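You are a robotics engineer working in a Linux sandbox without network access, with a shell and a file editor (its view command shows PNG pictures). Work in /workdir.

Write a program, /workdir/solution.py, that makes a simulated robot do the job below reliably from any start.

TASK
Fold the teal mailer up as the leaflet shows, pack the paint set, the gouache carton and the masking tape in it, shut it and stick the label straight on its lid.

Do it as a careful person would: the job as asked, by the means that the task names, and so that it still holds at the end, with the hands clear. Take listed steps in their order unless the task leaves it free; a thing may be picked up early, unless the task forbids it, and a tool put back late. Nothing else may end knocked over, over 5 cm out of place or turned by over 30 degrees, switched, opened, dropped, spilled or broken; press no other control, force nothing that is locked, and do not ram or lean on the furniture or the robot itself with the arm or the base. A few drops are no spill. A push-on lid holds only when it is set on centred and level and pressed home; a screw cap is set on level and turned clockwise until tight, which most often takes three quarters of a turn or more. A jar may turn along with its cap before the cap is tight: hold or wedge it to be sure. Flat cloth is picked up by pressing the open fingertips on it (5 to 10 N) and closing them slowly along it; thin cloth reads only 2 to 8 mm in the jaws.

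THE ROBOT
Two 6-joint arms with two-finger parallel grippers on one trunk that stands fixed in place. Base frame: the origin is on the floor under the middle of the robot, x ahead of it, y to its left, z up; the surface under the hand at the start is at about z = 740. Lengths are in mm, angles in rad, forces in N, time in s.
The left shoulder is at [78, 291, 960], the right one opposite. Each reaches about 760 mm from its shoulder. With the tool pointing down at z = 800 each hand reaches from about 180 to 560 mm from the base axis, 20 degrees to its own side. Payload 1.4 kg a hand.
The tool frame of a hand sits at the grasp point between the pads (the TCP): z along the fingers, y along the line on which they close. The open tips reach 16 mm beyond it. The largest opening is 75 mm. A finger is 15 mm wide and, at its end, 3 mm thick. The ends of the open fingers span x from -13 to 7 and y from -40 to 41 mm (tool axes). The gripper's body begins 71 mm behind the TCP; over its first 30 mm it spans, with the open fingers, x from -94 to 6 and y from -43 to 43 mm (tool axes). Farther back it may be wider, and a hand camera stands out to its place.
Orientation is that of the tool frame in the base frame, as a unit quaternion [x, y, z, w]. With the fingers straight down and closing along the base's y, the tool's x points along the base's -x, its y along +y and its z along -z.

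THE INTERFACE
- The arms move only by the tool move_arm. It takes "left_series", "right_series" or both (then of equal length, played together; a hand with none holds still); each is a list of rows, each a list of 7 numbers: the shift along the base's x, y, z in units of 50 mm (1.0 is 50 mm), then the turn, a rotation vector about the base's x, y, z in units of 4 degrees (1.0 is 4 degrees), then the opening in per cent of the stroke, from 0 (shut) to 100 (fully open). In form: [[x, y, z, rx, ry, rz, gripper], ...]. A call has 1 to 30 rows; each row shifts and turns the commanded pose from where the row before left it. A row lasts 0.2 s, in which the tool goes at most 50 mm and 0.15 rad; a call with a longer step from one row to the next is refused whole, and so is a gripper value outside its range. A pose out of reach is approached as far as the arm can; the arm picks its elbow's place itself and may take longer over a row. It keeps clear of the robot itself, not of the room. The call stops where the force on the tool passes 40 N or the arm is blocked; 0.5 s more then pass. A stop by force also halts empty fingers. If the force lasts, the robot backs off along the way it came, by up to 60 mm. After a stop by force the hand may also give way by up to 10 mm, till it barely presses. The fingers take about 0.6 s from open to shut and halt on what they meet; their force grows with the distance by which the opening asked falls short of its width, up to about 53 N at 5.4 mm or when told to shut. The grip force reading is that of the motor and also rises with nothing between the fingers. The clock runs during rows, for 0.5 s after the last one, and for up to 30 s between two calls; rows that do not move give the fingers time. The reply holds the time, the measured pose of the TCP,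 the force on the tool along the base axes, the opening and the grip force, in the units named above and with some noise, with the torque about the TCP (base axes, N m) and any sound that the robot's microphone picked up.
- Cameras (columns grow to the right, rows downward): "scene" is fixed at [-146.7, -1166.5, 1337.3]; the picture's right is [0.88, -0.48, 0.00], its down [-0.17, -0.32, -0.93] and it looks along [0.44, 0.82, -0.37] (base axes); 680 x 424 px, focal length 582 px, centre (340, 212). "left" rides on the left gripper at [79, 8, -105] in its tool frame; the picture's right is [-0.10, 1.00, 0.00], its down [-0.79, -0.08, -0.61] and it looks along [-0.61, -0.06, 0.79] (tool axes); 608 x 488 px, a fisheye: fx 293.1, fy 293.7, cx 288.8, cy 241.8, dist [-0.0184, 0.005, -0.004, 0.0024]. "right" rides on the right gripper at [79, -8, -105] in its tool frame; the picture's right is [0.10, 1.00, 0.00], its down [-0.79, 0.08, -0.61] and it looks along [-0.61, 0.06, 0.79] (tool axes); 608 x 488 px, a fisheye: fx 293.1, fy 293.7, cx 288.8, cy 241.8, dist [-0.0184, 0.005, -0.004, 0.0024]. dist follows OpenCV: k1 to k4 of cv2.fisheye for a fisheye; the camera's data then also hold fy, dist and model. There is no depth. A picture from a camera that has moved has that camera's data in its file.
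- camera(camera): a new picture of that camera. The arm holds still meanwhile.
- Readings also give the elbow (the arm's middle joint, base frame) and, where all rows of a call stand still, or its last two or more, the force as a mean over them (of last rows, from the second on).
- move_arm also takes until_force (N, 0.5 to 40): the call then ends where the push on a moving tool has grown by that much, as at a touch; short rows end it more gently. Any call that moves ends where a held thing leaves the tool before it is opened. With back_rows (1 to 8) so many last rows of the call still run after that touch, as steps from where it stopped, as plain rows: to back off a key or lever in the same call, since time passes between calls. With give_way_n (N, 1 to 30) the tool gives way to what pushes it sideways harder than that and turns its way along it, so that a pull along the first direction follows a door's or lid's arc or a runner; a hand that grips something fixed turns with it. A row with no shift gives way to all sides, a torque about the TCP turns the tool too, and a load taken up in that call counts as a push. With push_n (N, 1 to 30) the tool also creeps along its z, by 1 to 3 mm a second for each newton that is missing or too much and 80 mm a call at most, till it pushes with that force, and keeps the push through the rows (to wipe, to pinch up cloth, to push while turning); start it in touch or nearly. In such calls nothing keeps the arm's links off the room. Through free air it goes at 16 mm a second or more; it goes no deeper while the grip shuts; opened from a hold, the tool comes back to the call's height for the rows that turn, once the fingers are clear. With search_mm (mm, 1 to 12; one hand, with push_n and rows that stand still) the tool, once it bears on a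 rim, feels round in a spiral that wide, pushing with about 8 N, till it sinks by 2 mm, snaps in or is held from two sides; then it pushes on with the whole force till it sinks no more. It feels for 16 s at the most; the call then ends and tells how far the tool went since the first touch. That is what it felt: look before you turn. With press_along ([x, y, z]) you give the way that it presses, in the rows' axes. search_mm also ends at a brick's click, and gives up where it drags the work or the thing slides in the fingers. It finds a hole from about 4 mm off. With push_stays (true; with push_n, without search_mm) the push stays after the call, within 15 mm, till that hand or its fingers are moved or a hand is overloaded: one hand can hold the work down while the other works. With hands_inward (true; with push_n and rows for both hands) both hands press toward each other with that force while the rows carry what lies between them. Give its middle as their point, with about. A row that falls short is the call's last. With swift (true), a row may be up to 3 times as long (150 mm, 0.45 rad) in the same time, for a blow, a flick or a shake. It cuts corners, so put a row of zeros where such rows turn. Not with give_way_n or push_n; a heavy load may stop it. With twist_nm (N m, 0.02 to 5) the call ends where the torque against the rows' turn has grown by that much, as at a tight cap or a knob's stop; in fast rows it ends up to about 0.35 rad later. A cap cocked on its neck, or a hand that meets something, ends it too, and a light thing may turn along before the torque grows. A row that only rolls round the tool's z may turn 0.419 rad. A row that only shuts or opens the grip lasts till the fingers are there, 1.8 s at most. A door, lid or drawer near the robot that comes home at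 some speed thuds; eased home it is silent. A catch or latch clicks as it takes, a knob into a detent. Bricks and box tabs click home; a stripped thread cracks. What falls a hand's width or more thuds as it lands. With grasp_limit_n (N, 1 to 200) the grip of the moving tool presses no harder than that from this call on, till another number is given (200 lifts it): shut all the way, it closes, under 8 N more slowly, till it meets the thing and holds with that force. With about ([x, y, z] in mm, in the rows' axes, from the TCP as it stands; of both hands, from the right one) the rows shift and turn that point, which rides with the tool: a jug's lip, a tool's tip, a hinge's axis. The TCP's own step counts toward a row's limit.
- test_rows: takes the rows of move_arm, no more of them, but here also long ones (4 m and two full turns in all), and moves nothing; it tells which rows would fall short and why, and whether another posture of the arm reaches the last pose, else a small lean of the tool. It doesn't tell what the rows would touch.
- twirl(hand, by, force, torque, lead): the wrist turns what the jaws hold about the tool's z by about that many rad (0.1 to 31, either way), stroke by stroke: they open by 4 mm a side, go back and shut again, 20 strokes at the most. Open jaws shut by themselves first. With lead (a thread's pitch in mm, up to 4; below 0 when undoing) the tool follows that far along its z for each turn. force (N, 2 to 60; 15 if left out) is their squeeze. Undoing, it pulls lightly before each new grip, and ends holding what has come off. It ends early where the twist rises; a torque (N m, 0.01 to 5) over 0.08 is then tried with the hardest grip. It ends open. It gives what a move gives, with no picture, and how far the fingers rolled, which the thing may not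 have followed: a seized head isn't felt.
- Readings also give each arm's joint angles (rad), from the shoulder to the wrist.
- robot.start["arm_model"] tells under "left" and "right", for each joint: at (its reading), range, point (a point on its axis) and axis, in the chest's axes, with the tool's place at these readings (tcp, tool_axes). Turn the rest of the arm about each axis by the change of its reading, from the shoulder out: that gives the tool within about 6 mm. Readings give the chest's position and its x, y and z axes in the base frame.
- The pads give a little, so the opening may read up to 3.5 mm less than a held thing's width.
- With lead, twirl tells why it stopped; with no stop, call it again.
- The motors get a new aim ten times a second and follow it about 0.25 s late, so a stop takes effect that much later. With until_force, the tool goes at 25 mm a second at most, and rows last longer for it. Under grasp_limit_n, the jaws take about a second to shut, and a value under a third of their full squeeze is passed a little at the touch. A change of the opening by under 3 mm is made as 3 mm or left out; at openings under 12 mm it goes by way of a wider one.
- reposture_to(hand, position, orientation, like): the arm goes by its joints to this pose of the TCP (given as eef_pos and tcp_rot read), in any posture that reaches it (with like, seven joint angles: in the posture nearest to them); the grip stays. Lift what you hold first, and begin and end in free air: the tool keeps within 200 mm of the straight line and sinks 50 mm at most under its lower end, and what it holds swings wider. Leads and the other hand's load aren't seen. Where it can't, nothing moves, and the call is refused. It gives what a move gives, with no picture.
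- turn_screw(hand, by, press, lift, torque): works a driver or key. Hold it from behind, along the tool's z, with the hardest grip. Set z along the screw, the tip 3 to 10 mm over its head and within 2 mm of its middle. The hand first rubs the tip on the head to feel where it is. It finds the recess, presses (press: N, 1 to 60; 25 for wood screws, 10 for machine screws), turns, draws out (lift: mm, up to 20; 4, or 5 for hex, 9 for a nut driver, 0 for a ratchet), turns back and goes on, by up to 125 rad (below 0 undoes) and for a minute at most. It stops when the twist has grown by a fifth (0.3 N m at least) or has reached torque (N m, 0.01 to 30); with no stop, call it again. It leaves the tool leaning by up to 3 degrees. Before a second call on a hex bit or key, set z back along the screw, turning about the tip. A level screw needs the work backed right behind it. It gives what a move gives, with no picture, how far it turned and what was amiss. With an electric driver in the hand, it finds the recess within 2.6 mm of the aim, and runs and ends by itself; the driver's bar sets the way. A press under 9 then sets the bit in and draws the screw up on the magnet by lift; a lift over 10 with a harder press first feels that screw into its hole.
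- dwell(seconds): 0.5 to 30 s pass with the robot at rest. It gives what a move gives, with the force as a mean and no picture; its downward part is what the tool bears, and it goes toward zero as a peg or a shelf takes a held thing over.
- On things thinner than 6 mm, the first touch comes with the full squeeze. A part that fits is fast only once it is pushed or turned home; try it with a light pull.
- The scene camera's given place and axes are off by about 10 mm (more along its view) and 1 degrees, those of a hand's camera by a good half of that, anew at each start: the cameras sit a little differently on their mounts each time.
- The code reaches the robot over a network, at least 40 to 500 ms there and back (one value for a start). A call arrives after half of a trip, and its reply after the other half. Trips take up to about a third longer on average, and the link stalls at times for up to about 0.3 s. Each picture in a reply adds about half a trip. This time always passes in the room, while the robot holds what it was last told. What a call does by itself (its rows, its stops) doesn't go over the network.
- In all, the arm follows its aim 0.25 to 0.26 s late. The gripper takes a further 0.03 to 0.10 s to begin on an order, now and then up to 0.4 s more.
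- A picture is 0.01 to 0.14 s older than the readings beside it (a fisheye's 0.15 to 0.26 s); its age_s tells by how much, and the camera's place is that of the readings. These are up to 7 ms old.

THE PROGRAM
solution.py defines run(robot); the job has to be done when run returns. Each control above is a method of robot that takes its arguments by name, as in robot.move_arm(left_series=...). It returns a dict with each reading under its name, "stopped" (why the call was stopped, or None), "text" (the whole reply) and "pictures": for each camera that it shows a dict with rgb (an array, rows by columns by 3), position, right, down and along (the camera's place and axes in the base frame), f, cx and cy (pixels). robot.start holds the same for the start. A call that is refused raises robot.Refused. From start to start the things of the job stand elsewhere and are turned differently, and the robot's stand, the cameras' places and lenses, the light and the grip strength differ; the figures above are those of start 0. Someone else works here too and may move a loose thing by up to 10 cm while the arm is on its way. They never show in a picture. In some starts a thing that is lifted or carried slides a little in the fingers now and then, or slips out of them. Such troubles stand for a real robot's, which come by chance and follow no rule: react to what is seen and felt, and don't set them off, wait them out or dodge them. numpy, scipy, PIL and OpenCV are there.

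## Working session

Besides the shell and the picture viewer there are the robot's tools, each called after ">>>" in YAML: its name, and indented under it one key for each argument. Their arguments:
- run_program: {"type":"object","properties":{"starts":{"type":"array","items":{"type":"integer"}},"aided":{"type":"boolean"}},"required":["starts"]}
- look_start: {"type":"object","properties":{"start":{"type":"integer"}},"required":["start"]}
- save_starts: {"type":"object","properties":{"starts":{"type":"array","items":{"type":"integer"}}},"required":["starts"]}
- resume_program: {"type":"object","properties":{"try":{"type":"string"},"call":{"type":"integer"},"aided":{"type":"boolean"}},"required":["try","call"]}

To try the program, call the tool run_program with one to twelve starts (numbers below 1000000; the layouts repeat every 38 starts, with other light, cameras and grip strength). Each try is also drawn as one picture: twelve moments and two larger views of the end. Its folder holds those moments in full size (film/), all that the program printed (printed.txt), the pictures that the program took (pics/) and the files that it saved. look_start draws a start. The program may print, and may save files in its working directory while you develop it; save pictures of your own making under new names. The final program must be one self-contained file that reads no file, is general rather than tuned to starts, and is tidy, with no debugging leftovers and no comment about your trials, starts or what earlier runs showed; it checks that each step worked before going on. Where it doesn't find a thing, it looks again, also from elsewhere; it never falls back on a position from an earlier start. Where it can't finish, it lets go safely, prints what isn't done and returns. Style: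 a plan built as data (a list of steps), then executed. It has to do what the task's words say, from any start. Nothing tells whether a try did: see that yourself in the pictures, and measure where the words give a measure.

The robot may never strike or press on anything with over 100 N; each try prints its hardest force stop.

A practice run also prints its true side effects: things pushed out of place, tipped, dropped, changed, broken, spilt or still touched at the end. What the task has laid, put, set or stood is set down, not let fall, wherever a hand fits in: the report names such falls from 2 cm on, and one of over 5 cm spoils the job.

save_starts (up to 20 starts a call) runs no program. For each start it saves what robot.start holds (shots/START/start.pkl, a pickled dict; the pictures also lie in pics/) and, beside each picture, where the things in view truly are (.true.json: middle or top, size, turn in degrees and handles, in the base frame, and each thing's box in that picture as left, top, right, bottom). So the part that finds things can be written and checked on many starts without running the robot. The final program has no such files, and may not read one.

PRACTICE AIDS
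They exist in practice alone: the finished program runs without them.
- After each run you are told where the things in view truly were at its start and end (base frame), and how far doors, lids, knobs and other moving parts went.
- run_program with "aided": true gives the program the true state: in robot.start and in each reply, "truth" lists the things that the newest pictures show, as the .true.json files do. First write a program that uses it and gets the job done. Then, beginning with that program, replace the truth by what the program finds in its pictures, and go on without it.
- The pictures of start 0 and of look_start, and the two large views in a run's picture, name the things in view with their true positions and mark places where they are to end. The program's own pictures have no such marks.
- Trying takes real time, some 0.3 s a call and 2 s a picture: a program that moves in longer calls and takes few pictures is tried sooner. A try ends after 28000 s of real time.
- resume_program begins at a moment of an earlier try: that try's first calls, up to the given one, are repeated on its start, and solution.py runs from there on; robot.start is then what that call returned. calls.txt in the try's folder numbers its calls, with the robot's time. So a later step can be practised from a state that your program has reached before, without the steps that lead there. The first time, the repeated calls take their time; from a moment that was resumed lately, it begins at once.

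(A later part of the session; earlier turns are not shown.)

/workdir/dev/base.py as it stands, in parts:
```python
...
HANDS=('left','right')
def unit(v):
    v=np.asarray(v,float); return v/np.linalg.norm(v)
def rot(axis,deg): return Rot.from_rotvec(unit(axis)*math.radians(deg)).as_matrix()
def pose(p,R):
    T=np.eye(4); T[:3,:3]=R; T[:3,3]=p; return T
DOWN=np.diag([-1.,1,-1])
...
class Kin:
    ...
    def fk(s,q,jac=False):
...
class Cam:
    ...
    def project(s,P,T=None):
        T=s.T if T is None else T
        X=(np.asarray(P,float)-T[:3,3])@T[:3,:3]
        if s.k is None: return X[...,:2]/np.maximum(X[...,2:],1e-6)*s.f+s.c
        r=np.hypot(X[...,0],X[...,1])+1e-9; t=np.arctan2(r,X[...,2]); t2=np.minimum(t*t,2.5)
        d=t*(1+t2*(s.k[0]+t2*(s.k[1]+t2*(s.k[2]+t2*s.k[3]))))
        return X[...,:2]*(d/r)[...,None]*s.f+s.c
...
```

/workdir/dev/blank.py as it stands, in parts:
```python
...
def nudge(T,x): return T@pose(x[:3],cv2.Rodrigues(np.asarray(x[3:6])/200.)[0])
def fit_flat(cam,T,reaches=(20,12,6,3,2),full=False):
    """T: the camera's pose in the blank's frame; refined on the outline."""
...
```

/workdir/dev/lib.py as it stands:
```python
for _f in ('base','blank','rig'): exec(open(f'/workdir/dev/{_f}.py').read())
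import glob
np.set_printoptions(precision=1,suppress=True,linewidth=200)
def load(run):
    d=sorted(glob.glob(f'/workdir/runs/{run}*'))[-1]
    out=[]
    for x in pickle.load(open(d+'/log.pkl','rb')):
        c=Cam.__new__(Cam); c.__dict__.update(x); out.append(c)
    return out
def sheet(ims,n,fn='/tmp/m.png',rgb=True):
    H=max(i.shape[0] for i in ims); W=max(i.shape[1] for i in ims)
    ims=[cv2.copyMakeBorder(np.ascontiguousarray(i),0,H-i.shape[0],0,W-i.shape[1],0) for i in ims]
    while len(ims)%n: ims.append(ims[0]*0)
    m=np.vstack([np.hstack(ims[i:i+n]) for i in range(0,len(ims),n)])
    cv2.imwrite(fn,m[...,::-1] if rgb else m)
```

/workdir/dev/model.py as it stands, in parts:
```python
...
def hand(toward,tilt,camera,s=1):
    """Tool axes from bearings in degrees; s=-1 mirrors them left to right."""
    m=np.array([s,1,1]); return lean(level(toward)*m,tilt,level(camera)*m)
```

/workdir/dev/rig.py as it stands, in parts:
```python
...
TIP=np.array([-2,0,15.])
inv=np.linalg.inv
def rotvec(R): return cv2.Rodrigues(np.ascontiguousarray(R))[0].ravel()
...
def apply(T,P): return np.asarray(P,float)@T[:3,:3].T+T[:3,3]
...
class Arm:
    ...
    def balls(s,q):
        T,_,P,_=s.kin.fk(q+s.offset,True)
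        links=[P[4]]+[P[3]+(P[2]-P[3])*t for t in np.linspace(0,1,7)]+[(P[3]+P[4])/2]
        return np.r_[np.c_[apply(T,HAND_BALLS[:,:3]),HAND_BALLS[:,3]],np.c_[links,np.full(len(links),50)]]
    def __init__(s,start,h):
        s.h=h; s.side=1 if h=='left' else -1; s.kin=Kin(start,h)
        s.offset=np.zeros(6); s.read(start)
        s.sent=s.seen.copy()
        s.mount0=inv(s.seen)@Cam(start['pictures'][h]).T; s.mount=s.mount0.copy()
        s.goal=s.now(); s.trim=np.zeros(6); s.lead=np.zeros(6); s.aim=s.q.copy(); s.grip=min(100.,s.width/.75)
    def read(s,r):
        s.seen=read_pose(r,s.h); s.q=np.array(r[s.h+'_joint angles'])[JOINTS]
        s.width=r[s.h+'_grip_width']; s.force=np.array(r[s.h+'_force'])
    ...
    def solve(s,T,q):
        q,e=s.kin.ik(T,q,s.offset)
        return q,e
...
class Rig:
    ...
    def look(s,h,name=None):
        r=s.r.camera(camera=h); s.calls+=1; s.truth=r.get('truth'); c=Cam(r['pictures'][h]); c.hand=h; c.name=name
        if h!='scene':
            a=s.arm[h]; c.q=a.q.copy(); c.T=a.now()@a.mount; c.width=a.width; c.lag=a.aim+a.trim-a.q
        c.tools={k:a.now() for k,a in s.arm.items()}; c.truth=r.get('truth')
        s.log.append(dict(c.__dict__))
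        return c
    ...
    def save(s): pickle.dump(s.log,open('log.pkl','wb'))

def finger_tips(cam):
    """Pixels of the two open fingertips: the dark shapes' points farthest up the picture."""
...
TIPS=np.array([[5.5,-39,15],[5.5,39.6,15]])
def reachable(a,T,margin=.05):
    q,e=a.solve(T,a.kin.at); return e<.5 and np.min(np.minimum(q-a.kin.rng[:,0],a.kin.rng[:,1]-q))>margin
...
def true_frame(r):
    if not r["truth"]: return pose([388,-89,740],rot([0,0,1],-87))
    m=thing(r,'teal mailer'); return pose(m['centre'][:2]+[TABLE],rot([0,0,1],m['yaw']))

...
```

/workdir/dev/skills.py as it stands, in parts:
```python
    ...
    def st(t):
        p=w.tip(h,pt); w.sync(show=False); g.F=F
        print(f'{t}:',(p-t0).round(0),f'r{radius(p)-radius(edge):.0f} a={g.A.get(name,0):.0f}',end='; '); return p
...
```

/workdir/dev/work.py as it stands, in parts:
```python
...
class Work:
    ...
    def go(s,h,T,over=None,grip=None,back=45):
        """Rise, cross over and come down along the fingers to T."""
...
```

```bash
cd /workdir/dev; cat > /tmp/a.py <<'E'
exec(open('/workdir/dev/lib.py').read())
L=load('045')
for c in L:
    if c.hand!='scene':
        F=pose([424,25,740],rot(Z,-67)); T,n,e=fit_flat(c,inv(F)@c.T,(40,30,20,12,6,3,2))
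        print(c.hand,np.degrees(c.lag).round(2).tolist(),np.degrees(c.q).round(0),n,round(e,2),c.tools[c.hand][:3,3])
sheet([c.rgb[::2,::2] for c in L if c.hand!='scene'],5)
E
python3 /tmp/a.py; cat /workdir/runs/045*/calls.txt | head -30
```

```text
left [0.04, 0.69, -1.59, 1.27, 0.22, -0.11] [32. 47. 57. 76. 90.  0.] 202 0.12 [418.4  76.2 898.1]
left [0.03, -0.39, 0.2, -0.07, -0.04, -0.17] [ 52.  55.  63.  58. 119. -27.] 166 0.19 [416.1  -3.9 837.8]
left [0.04, -0.56, 0.64, -0.17, -0.13, 0.12] [32. 42. 77. 61. 90. -0.] 180 0.14 [395.5  91.9 848.7]
left [0.21, 0.11, 0.17, -0.07, -0.2, 0.17] [12. 60. 52. 63. 62. 28.] 161 0.26 [508.6 106.  841.2]
left [0.04, -0.35, -0.1, -0.05, -0.13, -0.11] [32. 47. 75. 34. 90.  0.] 162 0.19 [494.5  30.  826.4]
right [-0.09, 0.2, -0.1, 0.1, 0.27, -0.17] [40. 52. 48. 80. 90.  0.] 226 0.14 [392.6 -18.4 901. ]
right [-0.09, 2.47, -4.76, 2.67, 0.02, -0.12] [21. 77. 19. 78. 62. 30.] 191 0.13 [499.9 -20.9 841.1]
right [-0.21, -0.1, -0.04, -0.12, -0.13, -0.0] [40. 56. 52. 72. 90.  0.] 199 0.12 [399.7 -13.  849.2]
right [0.01, 3.55, -7.46, 3.37, 0.01, 0.19] [ 59.  76.  21.  78. 118. -30.] 172 0.18 [408.4  82.7 839.2]
right [-0.09, -0.67, 0.98, -0.65, -0.19, 0.11] [40. 62. 46. 47. 90. -0.] 154 0.13 [492.9  64.2 828.3]
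1 2.0 s move_arm
2 2.1 s camera
3 4.6 s move_arm
4 4.7 s camera
5 7.3 s move_arm
6 7.4 s camera
7 9.9 s move_arm
8 10.0 s camera
9 12.5 s move_arm
10 12.6 s camera
11 15.7 s move_arm
12 15.8 s camera
13 18.3 s move_arm
14 18.4 s camera
15 20.9 s move_arm
16 20.9 s camera
17 23.5 s move_arm
18 23.6 s camera
19 26.1 s move_arm
20 26.2 s camera
21 30.9 s move_arm
22 31.9 s move_arm
23 34.1 s move_arm
24 35.1 s move_arm
25 37.8 s move_arm
26 39.0 s move_arm
27 42.2 s move_arm
28 43.6 s move_arm
29 45.2 s move_arm
30 49.1 s move_arm
```

View /tmp/m.png

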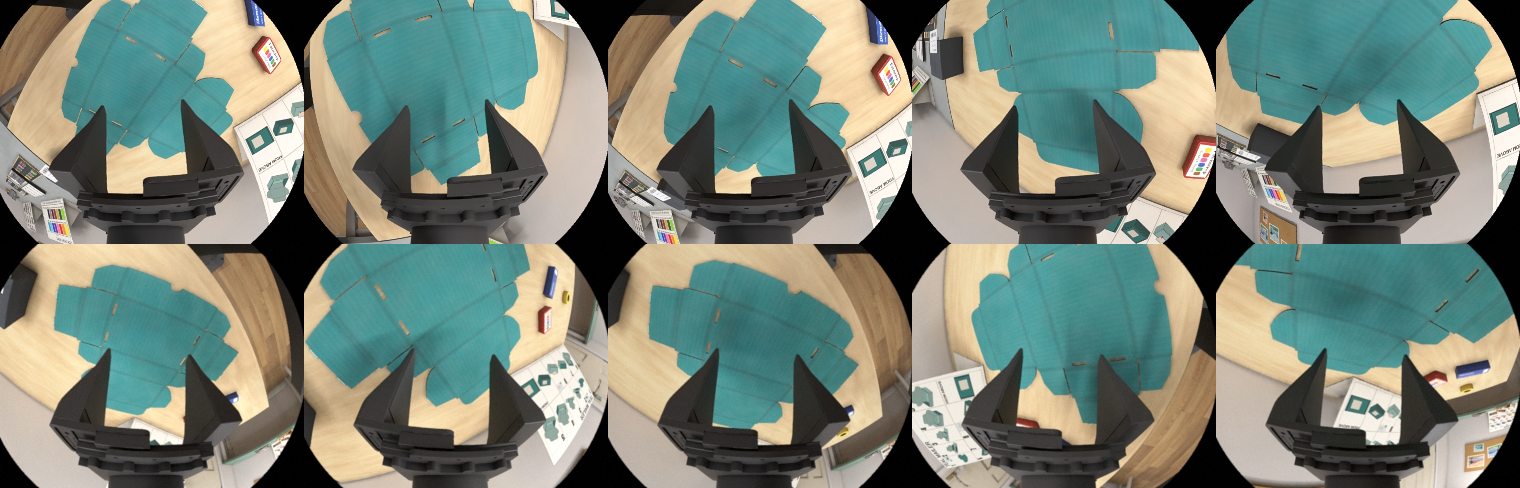

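```bash
cd /workdir/dev; cat > /tmp/a.py <<'E'
exec(open('/workdir/dev/lib.py').read())
import json
for run,s in (('045',11),('011',13)):
    L=[c for c in load(run) if c.hand!='scene'][:10]; st=pickle.load(open(f'/workdir/shots/{s}/start.pkl','rb'))
    d=glob.glob(f'/workdir/runs/{run}*')[0]; J=sorted(f for f in glob.glob(d+'/pics/*.json') if 'true' not in f and 'scene' not in f and '/000' not in f)
    for c,f in zip(L,J):
        j=json.load(open(f)); a=Arm(st,c.hand); T=pose(j['position'],Rot.from_matrix(np.c_[j['right'],j['down'],j['along']]).as_matrix())@inv(a.mount0); K=a.kin.fk(c.q)
        print(f[-14:],T[:3,3]-K[:3,3],np.degrees(rotvec(T[:3,:3]@K[:3,:3].T)).round(2).tolist(),np.degrees(c.lag).round(1),(a.kin.fk(c.q+c.lag)-K)[:3,3])
print(st['arm_model']['left'])
E
python3 /tmp/a.py
```

```text
/002_left.json [0.2 0.2 0.6] [0.02, -0.01, -0.0] [ 0.   0.7 -1.6  1.3  0.2 -0.1] [0.7 0.  1.9]
/004_left.json [-0.2 -0.   0.3] [0.02, 0.14, -0.04] [ 0.  -0.4  0.2 -0.1 -0.  -0.2] [-0.1 -0.4  2.2]
/007_left.json [-0.1  0.7 -0.4] [0.01, 0.1, 0.04] [ 0.  -0.6  0.6 -0.2 -0.1  0.1] [-1.8  0.3  1.3]
/009_left.json [-0.1 -0.6  0.1] [-0.01, -0.08, -0.05] [ 0.2  0.1  0.2 -0.1 -0.2  0.2] [-1.5 -2.1 -1.2]
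/012_left.json [ 0.  -0.6  0.9] [-0.04, -0.03, -0.15] [ 0.  -0.4 -0.1 -0.1 -0.1 -0.1] [ 1.  -1.4  3.6]
014_right.json [-0.3 -0.2  0.4] [0.14, 0.01, -0.02] [-0.1  0.2 -0.1  0.1  0.3 -0.2] [ 0.9 -1.4 -1. ]
017_right.json [ 0.1 -0.1  0. ] [0.06, -0.1, -0.01] [-0.1  2.5 -4.8  2.7  0.  -0.1] [-0.2 -1.  -1.1]
019_right.json [ 0.1 -0.7 -0.4] [0.05, 0.06, -0.14] [-0.2 -0.1 -0.  -0.1 -0.1 -0. ] [ 1.5 -0.4  0.8]
022_right.json [ 0.2 -0.3 -0. ] [0.14, -0.04, -0.07] [ 0.   3.6 -7.5  3.4  0.   0.2] [1.3 2.5 0.8]
024_right.json [ 0.3 -0.6  0. ] [0.12, 0.04, -0.13] [-0.1 -0.7  1.  -0.6 -0.2  0.1] [ 0.1 -0.3  1.7]Traceback (most recent call last):
  File "/tmp/a.py", line 4, in <module>
    L=[c for c in load(run) if c.hand!='scene'][:10]; st=pickle.load(open(f'/workdir/shots/{s}/start.pkl','rb'))
                  ~~~~^^^^^
  File "<string>", line 7, in load
FileNotFoundError: [Errno 2] No such file or directory: '/workdir/runs/011_start13/log.pkl'
```

```bash
cd /workdir/dev; cat > e24.py <<'E'
def run(robot):
    g=Rig(robot); g.F=F=true_frame(robot.start); w=Work(g); rng=np.random.default_rng(1); c=apply(F,[0,45,0])
    for h in HANDS:
        a=g.arm[h]; o=HANDS[h=='left']; w.go(o,pose([250,-a.side*400,980],DOWN),back=0); k=0
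        while k<16:
            p=np.r_[c[:2]+rng.uniform(-150,150,2),rng.uniform(835,900)]; to=rng.uniform(0,360)
            T=pose(p,hand(to,rng.uniform(0,45),rng.uniform(60,300)))
            if not reachable(a,T,.25) or not 260<p[0]<500 or p[1]*a.side<-80: continue
            q=a.solve(T,a.kin.at)[0]; B=a.balls(q)[:13]; C=T@a.mount
            if q[2]<.6 or (B[:,0]-B[:,3]).min()<180 or (B[:,0]+B[:,3]).max()>580 or (B[:,2]-B[:,3]).min()<822 or C[:3,2]@unit(c-C[:3,3])<.8: continue
            w.go(h,T,back=0); g.look(h,'cal'); k+=1
    g.save()
E
./mk.sh base.py blank.py rig.py model.py work.py skills.py e24.py
```

```text
(no output)
```

>>> run_program:
  starts: [11,9,30]
  aided: true

```text
start 11: the program ran to its end; ended at 154 s after 100 calls; force stops 0; side effects: none; picture: runs/048_start11/film.png
truly, at the start (base frame, mm): teal mailer middle [424.0, 25.0, 741.0], turned -67.0 degrees; paint set middle [518.0, 330.0, 750.0], turned 20.0 degrees; teal mailer inside top [428.0, 27.0, 743.0], turned -67.0 degrees; gouache carton middle [405.0, 340.0, 751.0], turned 161.0 degrees; masking tape middle [441.0, 507.0, 749.0], turned 161.0 degrees; label middle [473.0, -305.0, 815.0], turned -85.0 degrees; teal mailer left inner wall middle [353.0, 193.0, 741.0], turned to 0.0 degrees (shut 90.0, open 0.0); sienna watercolour pan middle [393.0, -558.0, 752.0], turned -91.0 degrees; teal mailer left wall top middle [365.0, 165.0, 741.0], turned to 0.0 degrees (shut 90.0, open 0.0); teal mailer left outer wall middle [377.0, 136.0, 741.0], turned to -0.0 degrees (shut 90.0, open 0.0); lime watercolour pan middle [457.0, -557.0, 752.0], turned -84.0 degrees; rose watercolour pan middle [393.0, -603.0, 752.0], turned -90.0 degrees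; teal mailer left front ear middle [303.0, 98.0, 741.0], turned to -0.0 degrees (shut 90.0, open 0.0); label feeder middle [523.0, -301.0, 777.0], turned -85.0 degrees; teal mailer left back ear middle [455.0, 163.0, 741.0], turned to 0.0 degrees (shut 90.0, open 0.0); grey watercolour pan middle [457.0, -605.0, 752.0], turned -93.0 degrees
truly, at the end (base frame, mm): teal mailer middle [424.0, 25.0, 741.0], turned -67.0 degrees; paint set middle [518.0, 330.0, 750.0], turned 20.0 degrees; teal mailer inside top [428.0, 27.0, 743.0], turned -67.0 degrees; gouache carton middle [405.0, 340.0, 751.0], turned 161.0 degrees; masking tape middle [441.0, 507.0, 749.0], turned 161.0 degrees; label middle [473.0, -305.0, 815.0], turned -85.0 degrees; teal mailer right front ear middle [393.0, -113.0, 741.0], turned to -0.0 degrees (shut 90.0, open 0.0); teal mailer front wall middle [347.0, -8.0, 741.0], turned to 0.0 degrees (shut 90.0, open 0.0); teal mailer right outer wall middle [472.0, -86.0, 741.0], turned to -0.0 degrees (shut 90.0, open 0.0); teal mailer right wall top middle [484.0, -114.0, 741.0], turned to 0.0 degrees (shut 90.0, open 0.0); teal mailer right inner wall middle [496.0, -142.0, 741.0], turned to 0.0 degrees (shut 90.0, open 0.0); teal mailer right back ear middle [545.0, -48.0, 741.0], turned to 0.0 degrees (shut 90.0, open 0.0); teal mailer left front ear middle [303.0, 98.0, 741.0], turned to -0.0 degrees (shut 90.0, open 0.0); teal mailer back wall middle [502.0, 58.0, 741.0], turned to -0.0 degrees (shut 90.0, open 0.0); teal mailer left outer wall middle [377.0, 136.0, 741.0], turned to -0.0 degrees (shut 90.0, open 0.0); label feeder middle [523.0, -301.0, 777.0], turned -85.0 degrees
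truly, parts that move: teal mailer left inner wall turns from 90 (shut) to 0 (open) degrees: 0 at the start, 0 to 0 on the way, 0 at the end; teal mailer left wall top turns from 90 (shut) to 0 (open) degrees: 0 at the start, 0 to 0 on the way, 0 at the end; teal mailer left outer wall turns from 90 (shut) to 0 (open) degrees: -0 at the start, -0 to -0 on the way, -0 at the end; teal mailer left front ear turns from 90 (shut) to 0 (open) degrees: -0 at the start, -0 to -0 on the way, -0 at the end; teal mailer left back ear turns from 90 (shut) to 0 (open) degrees: 0 at the start, 0 to 0 on the way, 0 at the end; teal mailer left lid wing turns from 90 (shut) to 0 (open) degrees: 0 at the start, 0 to 0 on the way, 0 at the end; teal mailer back wall turns from 90 (shut) to 0 (open) degrees: -0 at the start, -0 to -0 on the way, -0 at the end; teal mailer lid turns from 90 (shut) to 0 (open) degrees: -0 at the start, -0 to -0 on the way, -0 at the end

start 9: the program ran to its end; ended at 167 s after 100 calls; force stops 0; side effects: none; picture: runs/048_start9/film.png
truly, at the start (base frame, mm): teal mailer middle [319.0, 6.0, 741.0], turned -124.0 degrees; paint set middle [285.0, 323.0, 750.0], turned -120.0 degrees; teal mailer inside top [322.0, 4.0, 743.0], turned -124.0 degrees; gouache carton middle [407.0, 407.0, 751.0], turned -86.0 degrees; masking tape middle [498.0, 362.0, 749.0], turned -79.0 degrees; label middle [312.0, -317.0, 815.0], turned -113.0 degrees; teal mailer front wall middle [250.0, 53.0, 741.0], turned to 0.0 degrees (shut 90.0, open 0.0); teal mailer right front ear middle [186.0, -42.0, 741.0], turned to -0.0 degrees (shut 90.0, open 0.0); teal mailer right outer wall middle [250.0, -94.0, 741.0], turned to -0.0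 degrees (shut 90.0, open 0.0); teal mailer right wall top middle [233.0, -119.0, 741.0], turned to 0.0 degrees (shut 90.0, open 0.0); teal mailer back wall middle [388.0, -41.0, 741.0], turned to -0.0 degrees (shut 90.0, open 0.0); teal mailer left front ear middle [315.0, 148.0, 741.0], turned to -0.0 degrees (shut 90.0, open 0.0); teal mailer left outer wall middle [387.0, 106.0, 741.0], turned to -0.0 degrees (shut 90.0, open 0.0); teal mailer right back ear middle [322.0, -135.0, 741.0], turned to 0.0 degrees (shut 90.0, open 0.0); teal mailer right inner wall middle [216.0, -144.0, 741.0], turned to 0.0 degrees (shut 90.0, open 0.0); teal mailer left wall top middle [405.0, 131.0, 741.0], turned to 0.0 degrees (shut 90.0, open 0.0)
truly, at the end (base frame, mm): teal mailer middle [319.0, 6.0, 741.0], turned -124.0 degrees; paint set middle [285.0, 323.0, 750.0], turned -120.0 degrees; teal mailer inside top [322.0, 4.0, 743.0], turned -124.0 degrees; gouache carton middle [407.0, 407.0, 751.0], turned -86.0 degrees; masking tape middle [498.0, 362.0, 749.0], turned -79.0 degrees; label middle [312.0, -317.0, 815.0], turned -113.0 degrees; teal mailer front wall middle [250.0, 53.0, 741.0], turned to 0.0 degrees (shut 90.0, open 0.0); teal mailer back wall middle [388.0, -41.0, 741.0], turned to -0.0 degrees (shut 90.0, open 0.0); teal mailer right outer wall middle [250.0, -94.0, 741.0], turned to -0.0 degrees (shut 90.0, open 0.0); teal mailer right front ear middle [186.0, -42.0, 741.0], turned to -0.0 degrees (shut 90.0, open 0.0); teal mailer right back ear middle [322.0, -135.0, 741.0], turned to 0.0 degrees (shut 90.0, open 0.0); teal mailer right wall top middle [233.0, -119.0, 741.0], turned to 0.0 degrees (shut 90.0, open 0.0); teal mailer left outer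 wall middle [387.0, 106.0, 741.0], turned to -0.0 degrees (shut 90.0, open 0.0); teal mailer left front ear middle [315.0, 148.0, 741.0], turned to -0.0 degrees (shut 90.0, open 0.0); teal mailer left back ear middle [452.0, 54.0, 741.0], turned to 0.0 degrees (shut 90.0, open 0.0); teal mailer right inner wall middle [216.0, -144.0, 741.0], turned to 0.0 degrees (shut 90.0, open 0.0)
truly, parts that move: teal mailer front wall turns from 90 (shut) to 0 (open) degrees: 0 at the start, 0 to 0 on the way, 0 at the end; teal mailer right front ear turns from 90 (shut) to 0 (open) degrees: -0 at the start, -0 to -0 on the way, -0 at the end; teal mailer right outer wall turns from 90 (shut) to 0 (open) degrees: -0 at the start, -0 to -0 on the way, -0 at the end; teal mailer right wall top turns from 90 (shut) to 0 (open) degrees: 0 at the start, 0 to 0 on the way, 0 at the end; teal mailer back wall turns from 90 (shut) to 0 (open) degrees: -0 at the start, -0 to -0 on the way, -0 at the end; teal mailer left front ear turns from 90 (shut) to 0 (open) degrees: -0 at the start, -0 to -0 on the way, -0 at the end; teal mailer left outer wall turns from 90 (shut) to 0 (open) degrees: -0 at the start, -0 to -0 on the way, -0 at the end; teal mailer right back ear turns from 90 (shut) to 0 (open) degrees: 0 at the start, 0 to 0 on the way, 0 at the end

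start 30: the program ran to its end; ended at 157 s after 100 calls; force stops 0; side effects: none; picture: runs/048_start30/film.png
truly, at the start (base frame, mm): teal mailer middle [421.0, -30.0, 741.0], turned 161.0 degrees; paint set middle [545.0, 284.0, 750.0], turned 29.0 degrees; teal mailer inside top [420.0, -33.0, 743.0], turned 161.0 degrees; gouache carton middle [443.0, 318.0, 751.0], turned 78.0 degrees; masking tape middle [315.0, 158.0, 749.0], turned 28.0 degrees; label middle [515.0, -353.0, 815.0], turned -97.0 degrees; teal mailer right back ear middle [286.0, -71.0, 741.0], turned to 0.0 degrees (shut 90.0, open 0.0); teal mailer back wall middle [394.0, -109.0, 741.0], turned to -0.0 degrees (shut 90.0, open 0.0); teal mailer right outer wall middle [306.0, 9.0, 741.0], turned to -0.0 degrees (shut 90.0, open 0.0); teal mailer right lid wing middle [271.0, -156.0, 741.0], turned to 0.0 degrees (shut 90.0, open 0.0); teal mailer right wall top middle [277.0, 19.0, 741.0], turned to 0.0 degrees (shut 90.0, open 0.0); teal mailer lid middle [368.0, -187.0, 741.0], turned to -0.0 degrees (shut 90.0, open 0.0); teal mailer right inner wall middle [248.0, 29.0, 741.0], turned to 0.0 degrees (shut 90.0, open 0.0); teal mailer right front ear middle [339.0, 85.0, 741.0], turned to -0.0 degrees (shut 90.0, open 0.0); teal mailer front wall middle [448.0, 50.0, 741.0], turned to 0.0 degrees (shut 90.0, open 0.0); teal mailer tuck flap middle [343.0, -262.0, 741.0], turned to -0.0 degrees (shut 90.0, open 0.0)
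truly, at the end (base frame, mm): teal mailer middle [421.0, -30.0, 741.0], turned 161.0 degrees; paint set middle [545.0, 284.0, 750.0], turned 29.0 degrees; teal mailer inside top [420.0, -33.0, 743.0], turned 161.0 degrees; gouache carton middle [443.0, 318.0, 751.0], turned 78.0 degrees; masking tape middle [315.0, 158.0, 749.0], turned 28.0 degrees; label middle [515.0, -353.0, 815.0], turned -97.0 degrees; teal mailer lid middle [368.0, -187.0, 741.0], turned to -0.0 degrees (shut 90.0, open 0.0); teal mailer back wall middle [394.0, -109.0, 741.0], turned to -0.0 degrees (shut 90.0, open 0.0); teal mailer left lid wing middle [464.0, -221.0, 741.0], turned to 0.0 degrees (shut 90.0, open 0.0); teal mailer left back ear middle [503.0, -145.0, 741.0], turned to 0.0 degrees (shut 90.0, open 0.0); teal mailer tuck flap middle [343.0, -262.0, 741.0], turned to -0.0 degrees (shut 90.0, open 0.0); teal mailer right lid wing middle [271.0, -156.0, 741.0], turned to 0.0 degrees (shut 90.0, open 0.0); teal mailer right back ear middle [286.0, -71.0, 741.0], turned to 0.0 degrees (shut 90.0, open 0.0); teal mailer left outer wall middle [536.0, -68.0, 741.0], turned to -0.0 degrees (shut 90.0, open 0.0); teal mailer left wall top middle [565.0, -78.0, 741.0], turned to 0.0 degrees (shut 90.0, open 0.0); teal mailer left inner wall middle [594.0, -88.0, 741.0], turned to 0.0 degrees (shut 90.0, open 0.0)
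truly, parts that move: teal mailer right back ear turns from 90 (shut) to 0 (open) degrees: 0 at the start, 0 to 0 on the way, 0 at the end; teal mailer back wall turns from 90 (shut) to 0 (open) degrees: -0 at the start, -0 to -0 on the way, -0 at the end; teal mailer right outer wall turns from 90 (shut) to 0 (open) degrees: -0 at the start, -0 to -0 on the way, -0 at the end; teal mailer right lid wing turns from 90 (shut) to 0 (open) degrees: 0 at the start, 0 to 0 on the way, 0 at the end; teal mailer right wall top turns from 90 (shut) to 0 (open) degrees: 0 at the start, 0 to 0 on the way, 0 at the end; teal mailer lid turns from 90 (shut) to 0 (open) degrees: -0 at the start, -0 to -0 on the way, -0 at the end; teal mailer right inner wall turns from 90 (shut) to 0 (open) degrees: 0 at the start, 0 to 0 on the way, 0 at the end; teal mailer right front ear turns from 90 (shut) to 0 (open) degrees: -0 at the start, -0 to -0 on the way, -0 at the end
```

```bash
cd /workdir/dev; cat > /tmp/cal.py <<'E'
exec(open('/workdir/dev/lib.py').read()); exec(open('/workdir/dev/model.py').read())
import os
TR={11:(424.2,25,-66.7),9:(318.8,6.2,-124.25),30:(421,-29.7,161.3)}
if not os.path.exists('/tmp/views.pkl'):
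    D={}
    for s in TR:
        st=pickle.load(open(f'/workdir/shots/{s}/start.pkl','rb')); F=pose([*TR[s][:2],740],rot(Z,TR[s][2])); V=[]
        for c in load(f'048_start{s}'):
            c.mount=Arm(st,c.hand).mount0; T,n,e=fit_flat(c,inv(F)@c.T,(40,30,20,12,6,3,2))
            if n>80 and e<.3: V.append((c.hand,c.q,T,c.lag,finger_tips(c),n))
            cam=c
        D[s]=V
    pickle.dump(D,open('/tmp/views.pkl','wb'))
D=pickle.load(open('/tmp/views.pkl','rb'))
def grav(k,q):
    T,J,P,A=k.fk(q,True); M=[(1,(P[1]+P[2])/2,1.2),(2,(P[2]+P[3])/2,1.2),(3,P[4],.45),(5,apply(T,[-35,0,-110]),1.1)]
    return np.array([sum(m*9.8*np.cross(p-P[j],-Z)@A[j] for i,p,m in M if i>=j) for j in range(6)])/1000
for s,V in D.items():
    st=pickle.load(open(f'/workdir/shots/{s}/start.pkl','rb')); F=pose([*TR[s][:2],740],rot(Z,TR[s][2]))
    for h in HANDS:
        a=Arm(st,h); v=[x for x in V if x[0]==h]; G=np.array([grav(a.kin,x[1]) for x in v]); 
        for model in (0,1,2):
            def res(p):
                r=[]; m=nudge(a.mount0,p[6:12])
                for x,g in zip(v,G):
                    A=a.kin.fk(x[1]+np.radians(p[:6]+(p[12:18]*g if model else 0)+(p[18:24]*np.tanh(g/.03) if model>1 else 0)))@pose(TIP,np.eye(3)); C=F@x[2]@inv(m)@pose(TIP,np.eye(3))
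                    r+=[*(A[:3,3]-C[:3,3]),*rotvec(A[:3,:3]@C[:3,:3].T)*200]
                return np.r_[r,p[:6]/3,p[6:12]/5,p[12:]/2]
            o=least_squares(res,np.zeros(24),loss='soft_l1'); R=o.fun[:6*len(v)].reshape(-1,6)
            print(s,h[0],len(v),model,'rms',np.sqrt((R**2).mean(0)).round(1),'off',o.x[:6].round(1),'m',o.x[6:12].round(1),'k',o.x[13:18].round(2).tolist() if model else '',o.x[19:24].round(2).tolist() if model>1 else '')
print(G.round(1)[:5])
E
python3 /tmp/cal.py
```

```text
11 l 16 0 rms [1.6 1.8 0.7 0.7 0.7 0.7] off [-0.8  1.6 -1.7  2.1 -0.5  0.3] m [ 2.7  2.4  3.2 -0.3 -0.5 -2.8] k  
11 l 16 1 rms [1.3 1.8 0.7 0.9 0.5 0.7] off [-0.9  1.6 -1.2  2.2 -0.5  0.3] m [ 2.8  1.7  4.1 -0.4 -0.4 -2.7] k [-0.01, -0.12, 0.6, 0.09, -0.19] 
11 l 16 2 rms [1.1 1.7 0.7 0.8 0.5 0.6] off [-0.9  1.1 -1.   2.  -0.5  0.2] m [ 2.8  1.8  3.9 -0.2 -0.5 -2.8] k [-0.01, -0.08, 0.34, -1.37, 0.12] [0.49, -0.42, 0.22, 0.34, -0.1]
11 r 16 0 rms [1.  1.  0.7 0.4 0.6 0.8] off [-0.1  0.3  0.1  0.   0.2  0. ] m [-2.7 -3.1  2.6 -1.3 -1.1  1.2] k  
11 r 16 1 rms [0.9 0.9 0.7 0.4 0.3 0.8] off [-0.1 -0.1  0.1 -0.   0.2  0.1] m [-2.7 -3.8  3.5 -1.3 -1.1  1.2] k [0.02, -0.01, 0.41, 0.3, -0.1] 
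11 r 16 2 rms [0.9 0.9 0.7 0.4 0.3 0.8] off [-0.1 -0.1  0.1 -0.1  0.2  0.1] m [-2.6 -3.9  3.5 -1.3 -1.1  1.2] k [0.02, -0.01, 0.38, 0.32, -0.15] [-0.05, 0.04, 0.06, -0.0, 0.01]
9 l 16 0 rms [1.8 0.9 1.1 0.5 0.9 0.6] off [-1.2 -0.4  1.5 -0.8 -1.8  4.7] m [ 1.8  3.9  5.8 -1.1  2.  -2.5] k  
9 l 16 1 rms [1.2 0.8 0.8 0.5 0.9 0.6] off [-1.2 -1.6 -0.1 -0.7 -1.9  4.7] m [ 2.   3.1  6.9 -0.9  2.3 -2.5] k [0.09, 0.31, 0.11, 0.69, 0.12] 
9 l 16 2 rms [1.1 0.8 0.7 0.5 0.8 0.6] off [-1.2 -1.  -0.1 -0.7 -1.8  4.7] m [ 2.   3.3  6.7 -1.   2.2 -2.5] k [0.07, 0.32, -0.27, 0.5, -0.13] [-0.42, -0.05, 0.21, 0.03, 0.09]
9 r 16 0 rms [3.2 4.3 2.7 1.4 2.  0.8] off [ 1.9 -3.5  6.6 -9.5  0.1 -1.4] m [-3.6  2.6 -3.3 -4.4  1.3  1.8] k  
9 r 16 1 rms [2.5 4.  0.7 2.3 1.9 0.7] off [ 1.9 -6.8  7.8 -9.2  0.2 -1.3] m [-3.2  1.5 -1.3 -4.2  1.9  2.3] k [0.29, -0.21, -0.25, 1.06, 1.08] 
9 r 16 2 rms [2.5 3.8 0.7 2.5 1.7 0.9] off [ 1.9 -5.1  6.1 -9.1  0.1 -1.3] m [-3.3  1.4 -1.4 -4.3  1.6  2.2] k [0.28, -0.17, -0.85, 1.22, 0.12] [-1.41, 1.49, 0.27, -0.07, 0.25]
30 l 16 0 rms [0.9 0.9 1.5 1.  0.8 0.7] off [ 0.4 -0.8  1.8 -2.2  0.5  1. ] m [-0.2 -0.8  0.1  0.7  1.2 -0. ] k  
30 l 16 1 rms [0.8 0.9 1.1 1.  0.4 0.6] off [ 0.5 -2.2  0.6 -2.2  0.5  1.1] m [ 0.3 -1.1  1.   0.8  1.6 -0. ] k [0.11, 0.23, 0.15, 0.23, -0.42] 
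30 l 16 2 rms [0.7 0.9 1.1 0.9 0.4 0.6] off [ 0.5 -1.6  0.4 -2.3  0.5  1.1] m [ 0.3 -1.1  1.   0.8  1.6 -0.1] k [0.1, 0.25, 0.06, -0.12, -0.01] [-0.65, 0.19, 0.12, 0.09, -0.08]
30 r 15 0 rms [1.  1.5 1.2 0.8 0.9 0.6] off [ 0.2 -1.   2.1 -2.8 -0.6  0.2] m [ 1.   3.  -2.6  0.7  0.5 -0.3] k  
30 r 15 1 rms [0.7 1.3 0.7 1.  0.6 0.5] off [ 0.1 -2.3  1.7 -2.5 -0.6  0.2] m [ 1.2  1.8 -1.3  0.7  0.8 -0.2] k [0.11, 0.07, 0.36, 0.75, 0.54] 
30 r 15 2 rms [0.7 1.2 0.7 1.1 0.6 0.5] off [ 0.1 -1.6  1.2 -2.5 -0.6  0.2] m [ 1.1  1.7 -1.2  0.6  0.6 -0.2] k [0.11, 0.05, 0.14, 0.16, 0.14] [-0.66, 0.53, 0.12, 0.14, 0.11]
[[ 0.   8.6  5.1  0.   0.1 -0. ]
 [ 0.   9.2  4.7 -0.1  0.4 -0. ]
 [ 0.   5.5  4.9  1.1 -0.1  0.1]
 [ 0.   6.7  4.7 -0.1 -0.1 -0. ]
 [ 0.   6.7  5.1  0.7 -0.2  0. ]]
```

```bash
cd /workdir/dev; cat > /tmp/cal2.py <<'E'
src=open('/tmp/cal.py').read(); exec(src[:src.index('for s,V in D.items()')])
import copy
GR={'off':(6,3),'m':(6,5),'k':(6,.3),'bt':(3,8),'br':(3,2),'gain':(6,2),'len':(4,4),'sin':(12,1),'ax':(18,1)}
for s,V in D.items():
    st=pickle.load(open(f'/workdir/shots/{s}/start.pkl','rb')); F=pose([*TR[s][:2],740],rot(Z,TR[s][2]))
    for h in HANDS:
        if (s,h) not in ((9,'right'),(11,'left'),(30,'right'),(9,'left')): continue
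        a=Arm(st,h); v=[x for x in V if x[0]==h]; G=np.array([grav(a.kin,x[1]) for x in v]); qm=np.mean([x[1] for x in v],0)
        for model in ('k','bt','br','bt br','bt br k','gain k','len k','sin','ax k'):
            names=['off','m']+model.split(); sg=np.concatenate([[GR[n][1]]*GR[n][0] for n in names])
            def un(p):
                d={n:np.zeros(GR[n][0]) for n in GR}; i=0
                for n in names: d[n]=p[i:i+GR[n][0]]; i+=GR[n][0]
                return d
            def res(p):
                r=[]; d=un(p); m=nudge(a.mount0,d['m']); k=copy.copy(a.kin); k.pt=k.pt.copy(); k.T0=k.T0.copy()
                for j in range(4):
                    u=unit(a.kin.pt[j+1]-a.kin.pt[j])*d['len'][j]; k.pt[j+1:]+=u; k.T0[:3,3]+=u
                k.ax=k.ax+np.radians(d['ax']).reshape(6,3); k.ax/=np.linalg.norm(k.ax,axis=1)[:,None]
                B=pose(k.pt[0]+d['bt'],cv2.Rodrigues(np.radians(d['br']))[0])@pose(-k.pt[0],np.eye(3))
                for x,g in zip(v,G):
                    q=x[1]; A=B@k.fk(q+np.radians(d['off']+d['k']*g+d['gain']*(q-qm)+d['sin'][:6]*np.sin(q)+d['sin'][6:]*np.cos(q)))@pose(TIP,np.eye(3)); C=F@x[2]@inv(m)@pose(TIP,np.eye(3))
                    r+=[*(A[:3,3]-C[:3,3]),*rotvec(A[:3,:3]@C[:3,:3].T)*200]
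                return np.r_[r,p/sg*.6]
            o=least_squares(res,np.zeros(len(sg))); R=o.fun[:6*len(v)].reshape(-1,6); d=un(o.x)
            print(s,h[0],model.ljust(8),np.sqrt((R**2).mean()).round(2),np.sqrt((R**2).mean(0)).round(1),*[d[n] for n in names if n not in('m','ax','sin')])
E
python3 /tmp/cal2.py
```

```text
11 l k        1.06 [1.3 1.8 0.6 0.9 0.5 0.7] [-0.9  1.8 -1.7  2.1 -0.4  0.3] [-0.  -0.  -0.   0.5 -0.1 -0. ]
11 l bt       0.74 [0.8 0.9 0.7 0.6 0.7 0.6] [-0.4  0.5  1.5  0.1 -0.5  0.7] [ 8.7 -0.6  6.1]
11 l br       1.04 [1.5 1.6 0.7 0.6 0.7 0.6] [-0.6  3.1 -1.9  2.1 -0.6  0.3] [-0.4 -1.2  0.3]
11 l bt br    0.6 [0.8 0.8 0.4 0.4 0.6 0.5] [-0.3  1.4  1.   0.7 -0.9  0.6] [ 9.  -0.8  2.4] [-0.  -1.1  0.2]
11 l bt br k  0.53 [0.7 0.7 0.3 0.3 0.5 0.5] [-0.3  0.3  0.5  1.  -0.9  0.7] [10.2 -0.7  0.6] [-0.1 -1.1  0.1] [ 0.   0.1  0.1  0.3  0.5 -0. ]
11 l gain k   0.73 [0.8 0.9 0.6 0.8 0.4 0.8] [-0.9  0.3 -2.4  2.2 -0.4  0.2] [-1.5 -0.7  0.4 -0.1 -0.4  0.1] [ 0.   0.1  0.1  0.1 -0.  -0.1]
11 l len k    1.0 [1.  1.8 0.6 0.8 0.5 0.7] [-0.9  0.8 -1.1  1.3 -0.5  0.3] [ 3.2  2.1  1.9 -0.4] [ 0.   0.   0.2  0.2  0.2 -0. ]
11 l sin      0.71 [0.7 0.8 0.6 0.8 0.5 0.8] [-1.5  1.4 -2.6  1.7 -1.9  0.1]
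11 l ax k     0.79 [0.8 1.4 0.4 0.6 0.5 0.5] [-1.2  1.4 -2.1  0.5 -0.   0.4] [-0.  -0.   0.2  0.3  0.4 -0. ]
9 l k        0.83 [1.2 0.8 0.8 0.5 0.9 0.6] [-1.2 -1.4 -0.1 -0.7 -1.9  4.4] [-0.   0.1  0.3  0.1  0.5  0. ]
9 l bt       0.79 [1.1 0.8 0.7 0.5 0.9 0.5] [-0.7  0.2  0.4 -0.6 -1.9  4.9] [-0.5  6.   1.2]
9 l br       0.98 [1.6 1.  0.9 0.7 0.9 0.6] [-0.9 -0.1  1.2 -0.7 -2.1  4.4] [ 0.3 -0.4  0.4]
9 l bt br    0.7 [1.  0.8 0.6 0.4 0.9 0.4] [-0.5  0.5  0.3 -0.5 -2.2  4.9] [-0.4  6.1  0.3] [ 0.3 -0.5  0.2]
9 l bt br k  0.46 [0.7 0.4 0.4 0.3 0.6 0.4] [-0.4 -1.4  0.1  0.1 -2.3  4.9] [ 0.6  5.9 -3.2] [ 0.3 -0.4  0.2] [0.  0.1 0.  0.5 0.4 0. ]
9 l gain k   0.74 [1.  0.8 0.7 0.6 0.6 0.6] [-1.2 -0.   1.  -1.  -1.9  4.5] [ 0.  -0.2 -1.2 -0.8 -0.1  0.1] [ 0.  -0.1  0.2  0.   0.1  0. ]
9 l len k    0.73 [1.  0.8 0.7 0.5 0.7 0.6] [-1.2  0.  -1.2 -0.1 -1.9  4.5] [-2.9 -0.2 -3.6  0.9] [ 0.   0.   0.3  0.2  0.3 -0. ]
9 l sin      0.7 [1.  0.8 0.6 0.6 0.5 0.6] [-0.8 -0.6  1.9 -2.4 -1.6  4.3]
9 l ax k     0.64 [1.  0.6 0.5 0.4 0.7 0.5] [-1.1 -1.9  0.5  0.1 -1.1  4.6] [-0.   0.1  0.1  0.4  0.3 -0. ]
9 r k        2.27 [2.4 3.8 0.9 2.2 1.9 1.3] [ 2.  -6.3  6.4 -9.2  0.1 -1.3] [-0.   0.3  0.  -0.5  1.1  0.3]
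9 r bt       1.06 [2.  1.  0.8 0.6 0.7 0.6] [ 0.2 -0.5  1.7 -7.4 -0.3 -3. ] [-22.2   0.9   2.8]
9 r br       2.54 [2.9 4.1 2.7 1.4 1.8 1.1] [ 1.4 -3.7  6.6 -9.4 -0.5 -1.1] [-0.7 -0.2  0.6]
9 r bt br    1.02 [1.9 1.  0.9 0.5 0.6 0.5] [ 0.1 -0.6  1.8 -7.7 -0.6 -3. ] [-21.9   0.7   3.9] [-0.4 -0.2  0. ]
9 r bt br k  0.95 [1.8 0.9 0.7 0.5 0.5 0.5] [ 0.1 -2.9  2.3 -6.7 -0.7 -3. ] [-20.4   1.8  -2.5] [-0.4 -0.2  0. ] [-0.   0.1 -0.1  0.3  0.4  0.1]
9 r gain k   1.91 [2.3 2.3 1.2 2.1 1.8 1.6] [ 2.  -6.1  8.7 -9.1  0.2 -1.4] [ 1.8 -0.8 -1.7 -0.4 -1.   0.1] [-0.   0.2 -0.4  0.3  0.   0.5]
9 r len k    1.98 [2.5 3.1 1.  1.6 1.8 1.2] [ 2.  -3.9  2.5 -5.7  0.1 -1.5] [-10.8  -3.9  -9.2   7.5] [-0.   0.1 -0.1  0.2  0.5  0.2]
9 r sin      1.89 [2.1 2.3 1.3 2.2 1.7 1.7] [ 1.3 -3.6  4.7 -9.1  1.  -1.2]
9 r ax k     1.59 [1.5 2.9 1.2 1.1 0.9 0.9] [ 2.  -5.8  6.5 -6.1 -2.9 -1.3] [ 0.   0.3 -0.3  0.1  0.3  0. ]
30 r k        0.86 [0.8 1.2 0.8 0.9 0.7 0.6] [ 0.1 -2.2  1.5 -2.6 -0.6  0.2] [-0.   0.1  0.1  0.3  0.5  0.1]
30 r bt       0.66 [0.7 0.8 0.6 0.6 0.7 0.6] [-0.3 -0.1  0.2 -1.8 -0.5 -0.2] [-7.5 -0.4 -1.6]
30 r br       0.94 [1.  1.5 1.  0.6 0.8 0.4] [ 0.1 -0.2  2.1 -2.9 -1.1  0.2] [-0.1 -0.9  0. ]
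30 r bt br    0.58 [0.7 0.8 0.4 0.5 0.7 0.4] [-0.2  0.5  0.1 -1.8 -0.9 -0.1] [-7.  -1.1 -2.4] [-0.  -0.8 -0.1]
30 r bt br k  0.4 [0.5 0.6 0.4 0.3 0.3 0.4] [-0.2 -0.2 -0.6 -1.5 -0.9 -0.1] [-6.4 -1.  -4. ] [ 0.  -0.9 -0.1] [0.  0.1 0.1 0.4 0.4 0.1]
30 r gain k   0.7 [0.6 0.7 0.8 0.8 0.7 0.6] [ 0.1 -0.4  2.1 -2.7 -0.6  0.1] [ 0.3  0.6 -1.  -0.7 -0.3  0. ] [ 0.  -0.1  0.   0.2 -0.1  0.1]
30 r len k    0.6 [0.6 0.8 0.5 0.7 0.5 0.5] [ 0.1 -0.6 -0.1 -1.4 -0.6  0.1] [-5.8 -2.3 -3.9  0.4] [ 0.   0.  -0.   0.5  0.1  0. ]
30 r sin      0.7 [0.6 0.8 0.8 0.8 0.6 0.6] [ 0.1 -1.   2.5 -3.  -0.5  0.3]
30 r ax k     0.59 [0.6 0.7 0.7 0.4 0.5 0.4] [ 0.2 -1.9  1.  -1.2 -1.2  0.4] [-0.   0.1  0.1  0.3  0.5  0. ]
```

```bash
cd /workdir/dev; cat > /tmp/cal3.py <<'E'
src=open('/tmp/cal.py').read(); exec(src[:src.index('for s,V in D.items()')])
K=np.array([0,.1,.1,.38,.42,.1])
for s,V in D.items():
    st=pickle.load(open(f'/workdir/shots/{s}/start.pkl','rb')); F=pose([*TR[s][:2],740],rot(Z,TR[s][2]))
    for h in HANDS:
        a=Arm(st,h); v=[x for x in V if x[0]==h]; G=np.array([grav(a.kin,x[1]) for x in v]); k=a.kin
        sg=np.r_[[1.5,2,2,4,3,3],[4,4,4,1.5*3.5,1.5*3.5,1.5*3.5],[30,30,30],[.5,1,.5],.4]
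        def res(p,idx):
            r=[]; m=nudge(a.mount0,p[6:12]); B=pose(k.pt[0]+p[12:15],cv2.Rodrigues(np.radians(p[15:18]))[0])@pose(-k.pt[0],np.eye(3))
            fk=lambda q,g:B@k.fk(q+np.radians(p[:6]+K*(1+p[18])*g))
            for i in idx:
                x=v[i]; A=fk(x[1],G[i])@pose(TIP,np.eye(3)); C=F@x[2]@inv(m)@pose(TIP,np.eye(3))
                r+=[*(A[:3,3]-C[:3,3]),*rotvec(A[:3,:3]@C[:3,:3].T)*200]
            return np.r_[r,p/sg*.5,(fk(k.at,grav(k,k.at))-k.T0)[:3,3]*1e-3]
        I=range(len(v)); o=least_squares(res,np.zeros(19),args=(I,)); R=o.fun[:6*len(v)].reshape(-1,6)
        o2=least_squares(res,np.zeros(19),args=(range(7),)); R2=res(o2.x,range(7,len(v)))[:6*(len(v)-7)].reshape(-1,6)
        print(s,h[0],np.sqrt((R**2).mean(0)).round(1),'cv',np.sqrt((R2**2).mean(0)).round(1),'off',o.x[:6],'bt',o.x[12:15],'br',o.x[15:18],'k',o.x[18].round(2),'at start',o.fun[-3:]*1e3)
        if (s,h)==(9,'right'): print(np.c_[R,[x[5] for x in v]])
        t=np.array([x[4] for x in v if x[4] is not None]); c=Cam(st['pictures'][h]); print('   tips',(np.median(t,0)-c.project(TIPS,nudge(a.mount0,o.x[6:12]))).ravel(),t.std(0).ravel())
E
python3 /tmp/cal3.py
```

```text
11 l [0.7 0.7 0.3 0.3 0.6 0.5] cv [1.2 0.9 0.6 0.5 0.9 0.6] off [-0.3 -0.4  0.7  1.2 -0.9  0.6] bt [10.8 -0.8 -1.1] br [-0.1 -1.   0. ] k -0.03 at start [-0.3 -0.5 -0.5]
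   tips [-0.2  0.5 -0.6 -0.2] [0.2 0.1 0.2 0.6]
11 r [0.7 0.6 0.3 0.2 0.4 0.6] cv [1.  0.7 0.5 0.2 0.4 0.7] off [ 0.2 -0.6 -0.   0.2 -0.4  0.2] bt [ 4.  -2.3 -3.3] br [-0.1 -0.8  0. ] k -0.26 at start [ 1.7  1.  -0.2]
   tips [-0.5  0.4 -0.3  0.5] [ 0.1  0.3 10.   7.8]
9 l [0.7 0.4 0.4 0.3 0.6 0.4] cv [1.  0.7 0.7 0.2 0.8 0.5] off [-0.6 -1.3 -0.1 -0.  -2.3  4.8] bt [ 0.8  5.7 -3. ] br [ 0.2 -0.4  0.1] k 0.06 at start [-1.1 -2.3  0.4]
   tips [-0.8  1.6 -1.6 -1.2] [7.9 5.1 5.9 7.6]
9 r [1.9 0.9 0.7 0.4 0.5 0.5] cv [2.8 0.9 1.3 0.8 0.5 0.5] off [ 0.1 -1.6  1.4 -7.3 -0.7 -3.4] bt [-21.7   1.1   1.8] br [-0.4 -0.2  0. ] k -0.25 at start [-8.7 17.9 -3. ]
[[  1.    1.3  -0.3  -0.4   0.6   0.3 192. ]
 [ -0.5  -1.5  -0.5   0.2  -0.5  -0.2 157. ]
 [  0.8  -0.8  -0.6   0.1   0.6  -1.1 115. ]
 [  0.5  -0.4  -0.2   0.1   0.5   0.5 184. ]
 [ -0.2  -0.3  -0.1   0.7  -0.2  -0.6 225. ]
 [  1.1   1.9  -0.7  -0.1   0.2   0.3 180. ]
 [ -0.4  -0.3   0.3  -0.6  -0.2  -0.  207. ]
 [ -6.7   1.2   2.3   0.2  -1.2   0.4 169. ]
 [  1.9   0.9   0.2   0.    0.1   0.4 177. ]
 [  1.2  -1.4  -0.7  -0.1   0.4  -0.2 183. ]
 [ -1.7  -0.7   0.1   0.8  -0.3   0.7 145. ]
 [  1.    0.1  -0.4  -0.7   0.4  -0.2 170. ]
 [  0.7   0.3   0.2   0.2   0.1  -0.  197. ]
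 [  1.4  -0.7   0.2  -0.    0.2  -1.2 198. ]
 [ -0.    0.5   0.1  -0.3   0.5  -0.  172. ]
 [ -0.1   0.   -0.   -0.1   0.3   0.  175. ]]
   tips [0.  2.4 0.2 3.3] [0.  0.2 3.2 6.9]
30 l [0.8 0.6 0.5 0.3 0.3 0.4] cv [1.1 1.  0.8 0.4 0.3 0.5] off [ 0.  -0.5  0.4 -1.6 -0.3  0.7] bt [-3.4 -0.5 -1.9] br [-0.  -1.2 -0. ] k -0.24 at start [-1.6 -2.6 -0.6]
   tips [ 0.1  0.5 -0.3  0.1] [1.  0.5 4.  8.9]
30 r [0.5 0.5 0.4 0.3 0.4 0.4] cv [0.6 0.8 0.6 0.4 0.7 0.5] off [-0.3 -0.9 -0.3 -1.4 -0.9 -0.1] bt [-5.7 -0.3 -5.4] br [-0.  -0.8 -0. ] k -0.09 at start [-2.9  3.2 -2.3]
   tips [-0.1  0.7 -0.2  1.5] [0.1 0.2 7.8 3.3]
```

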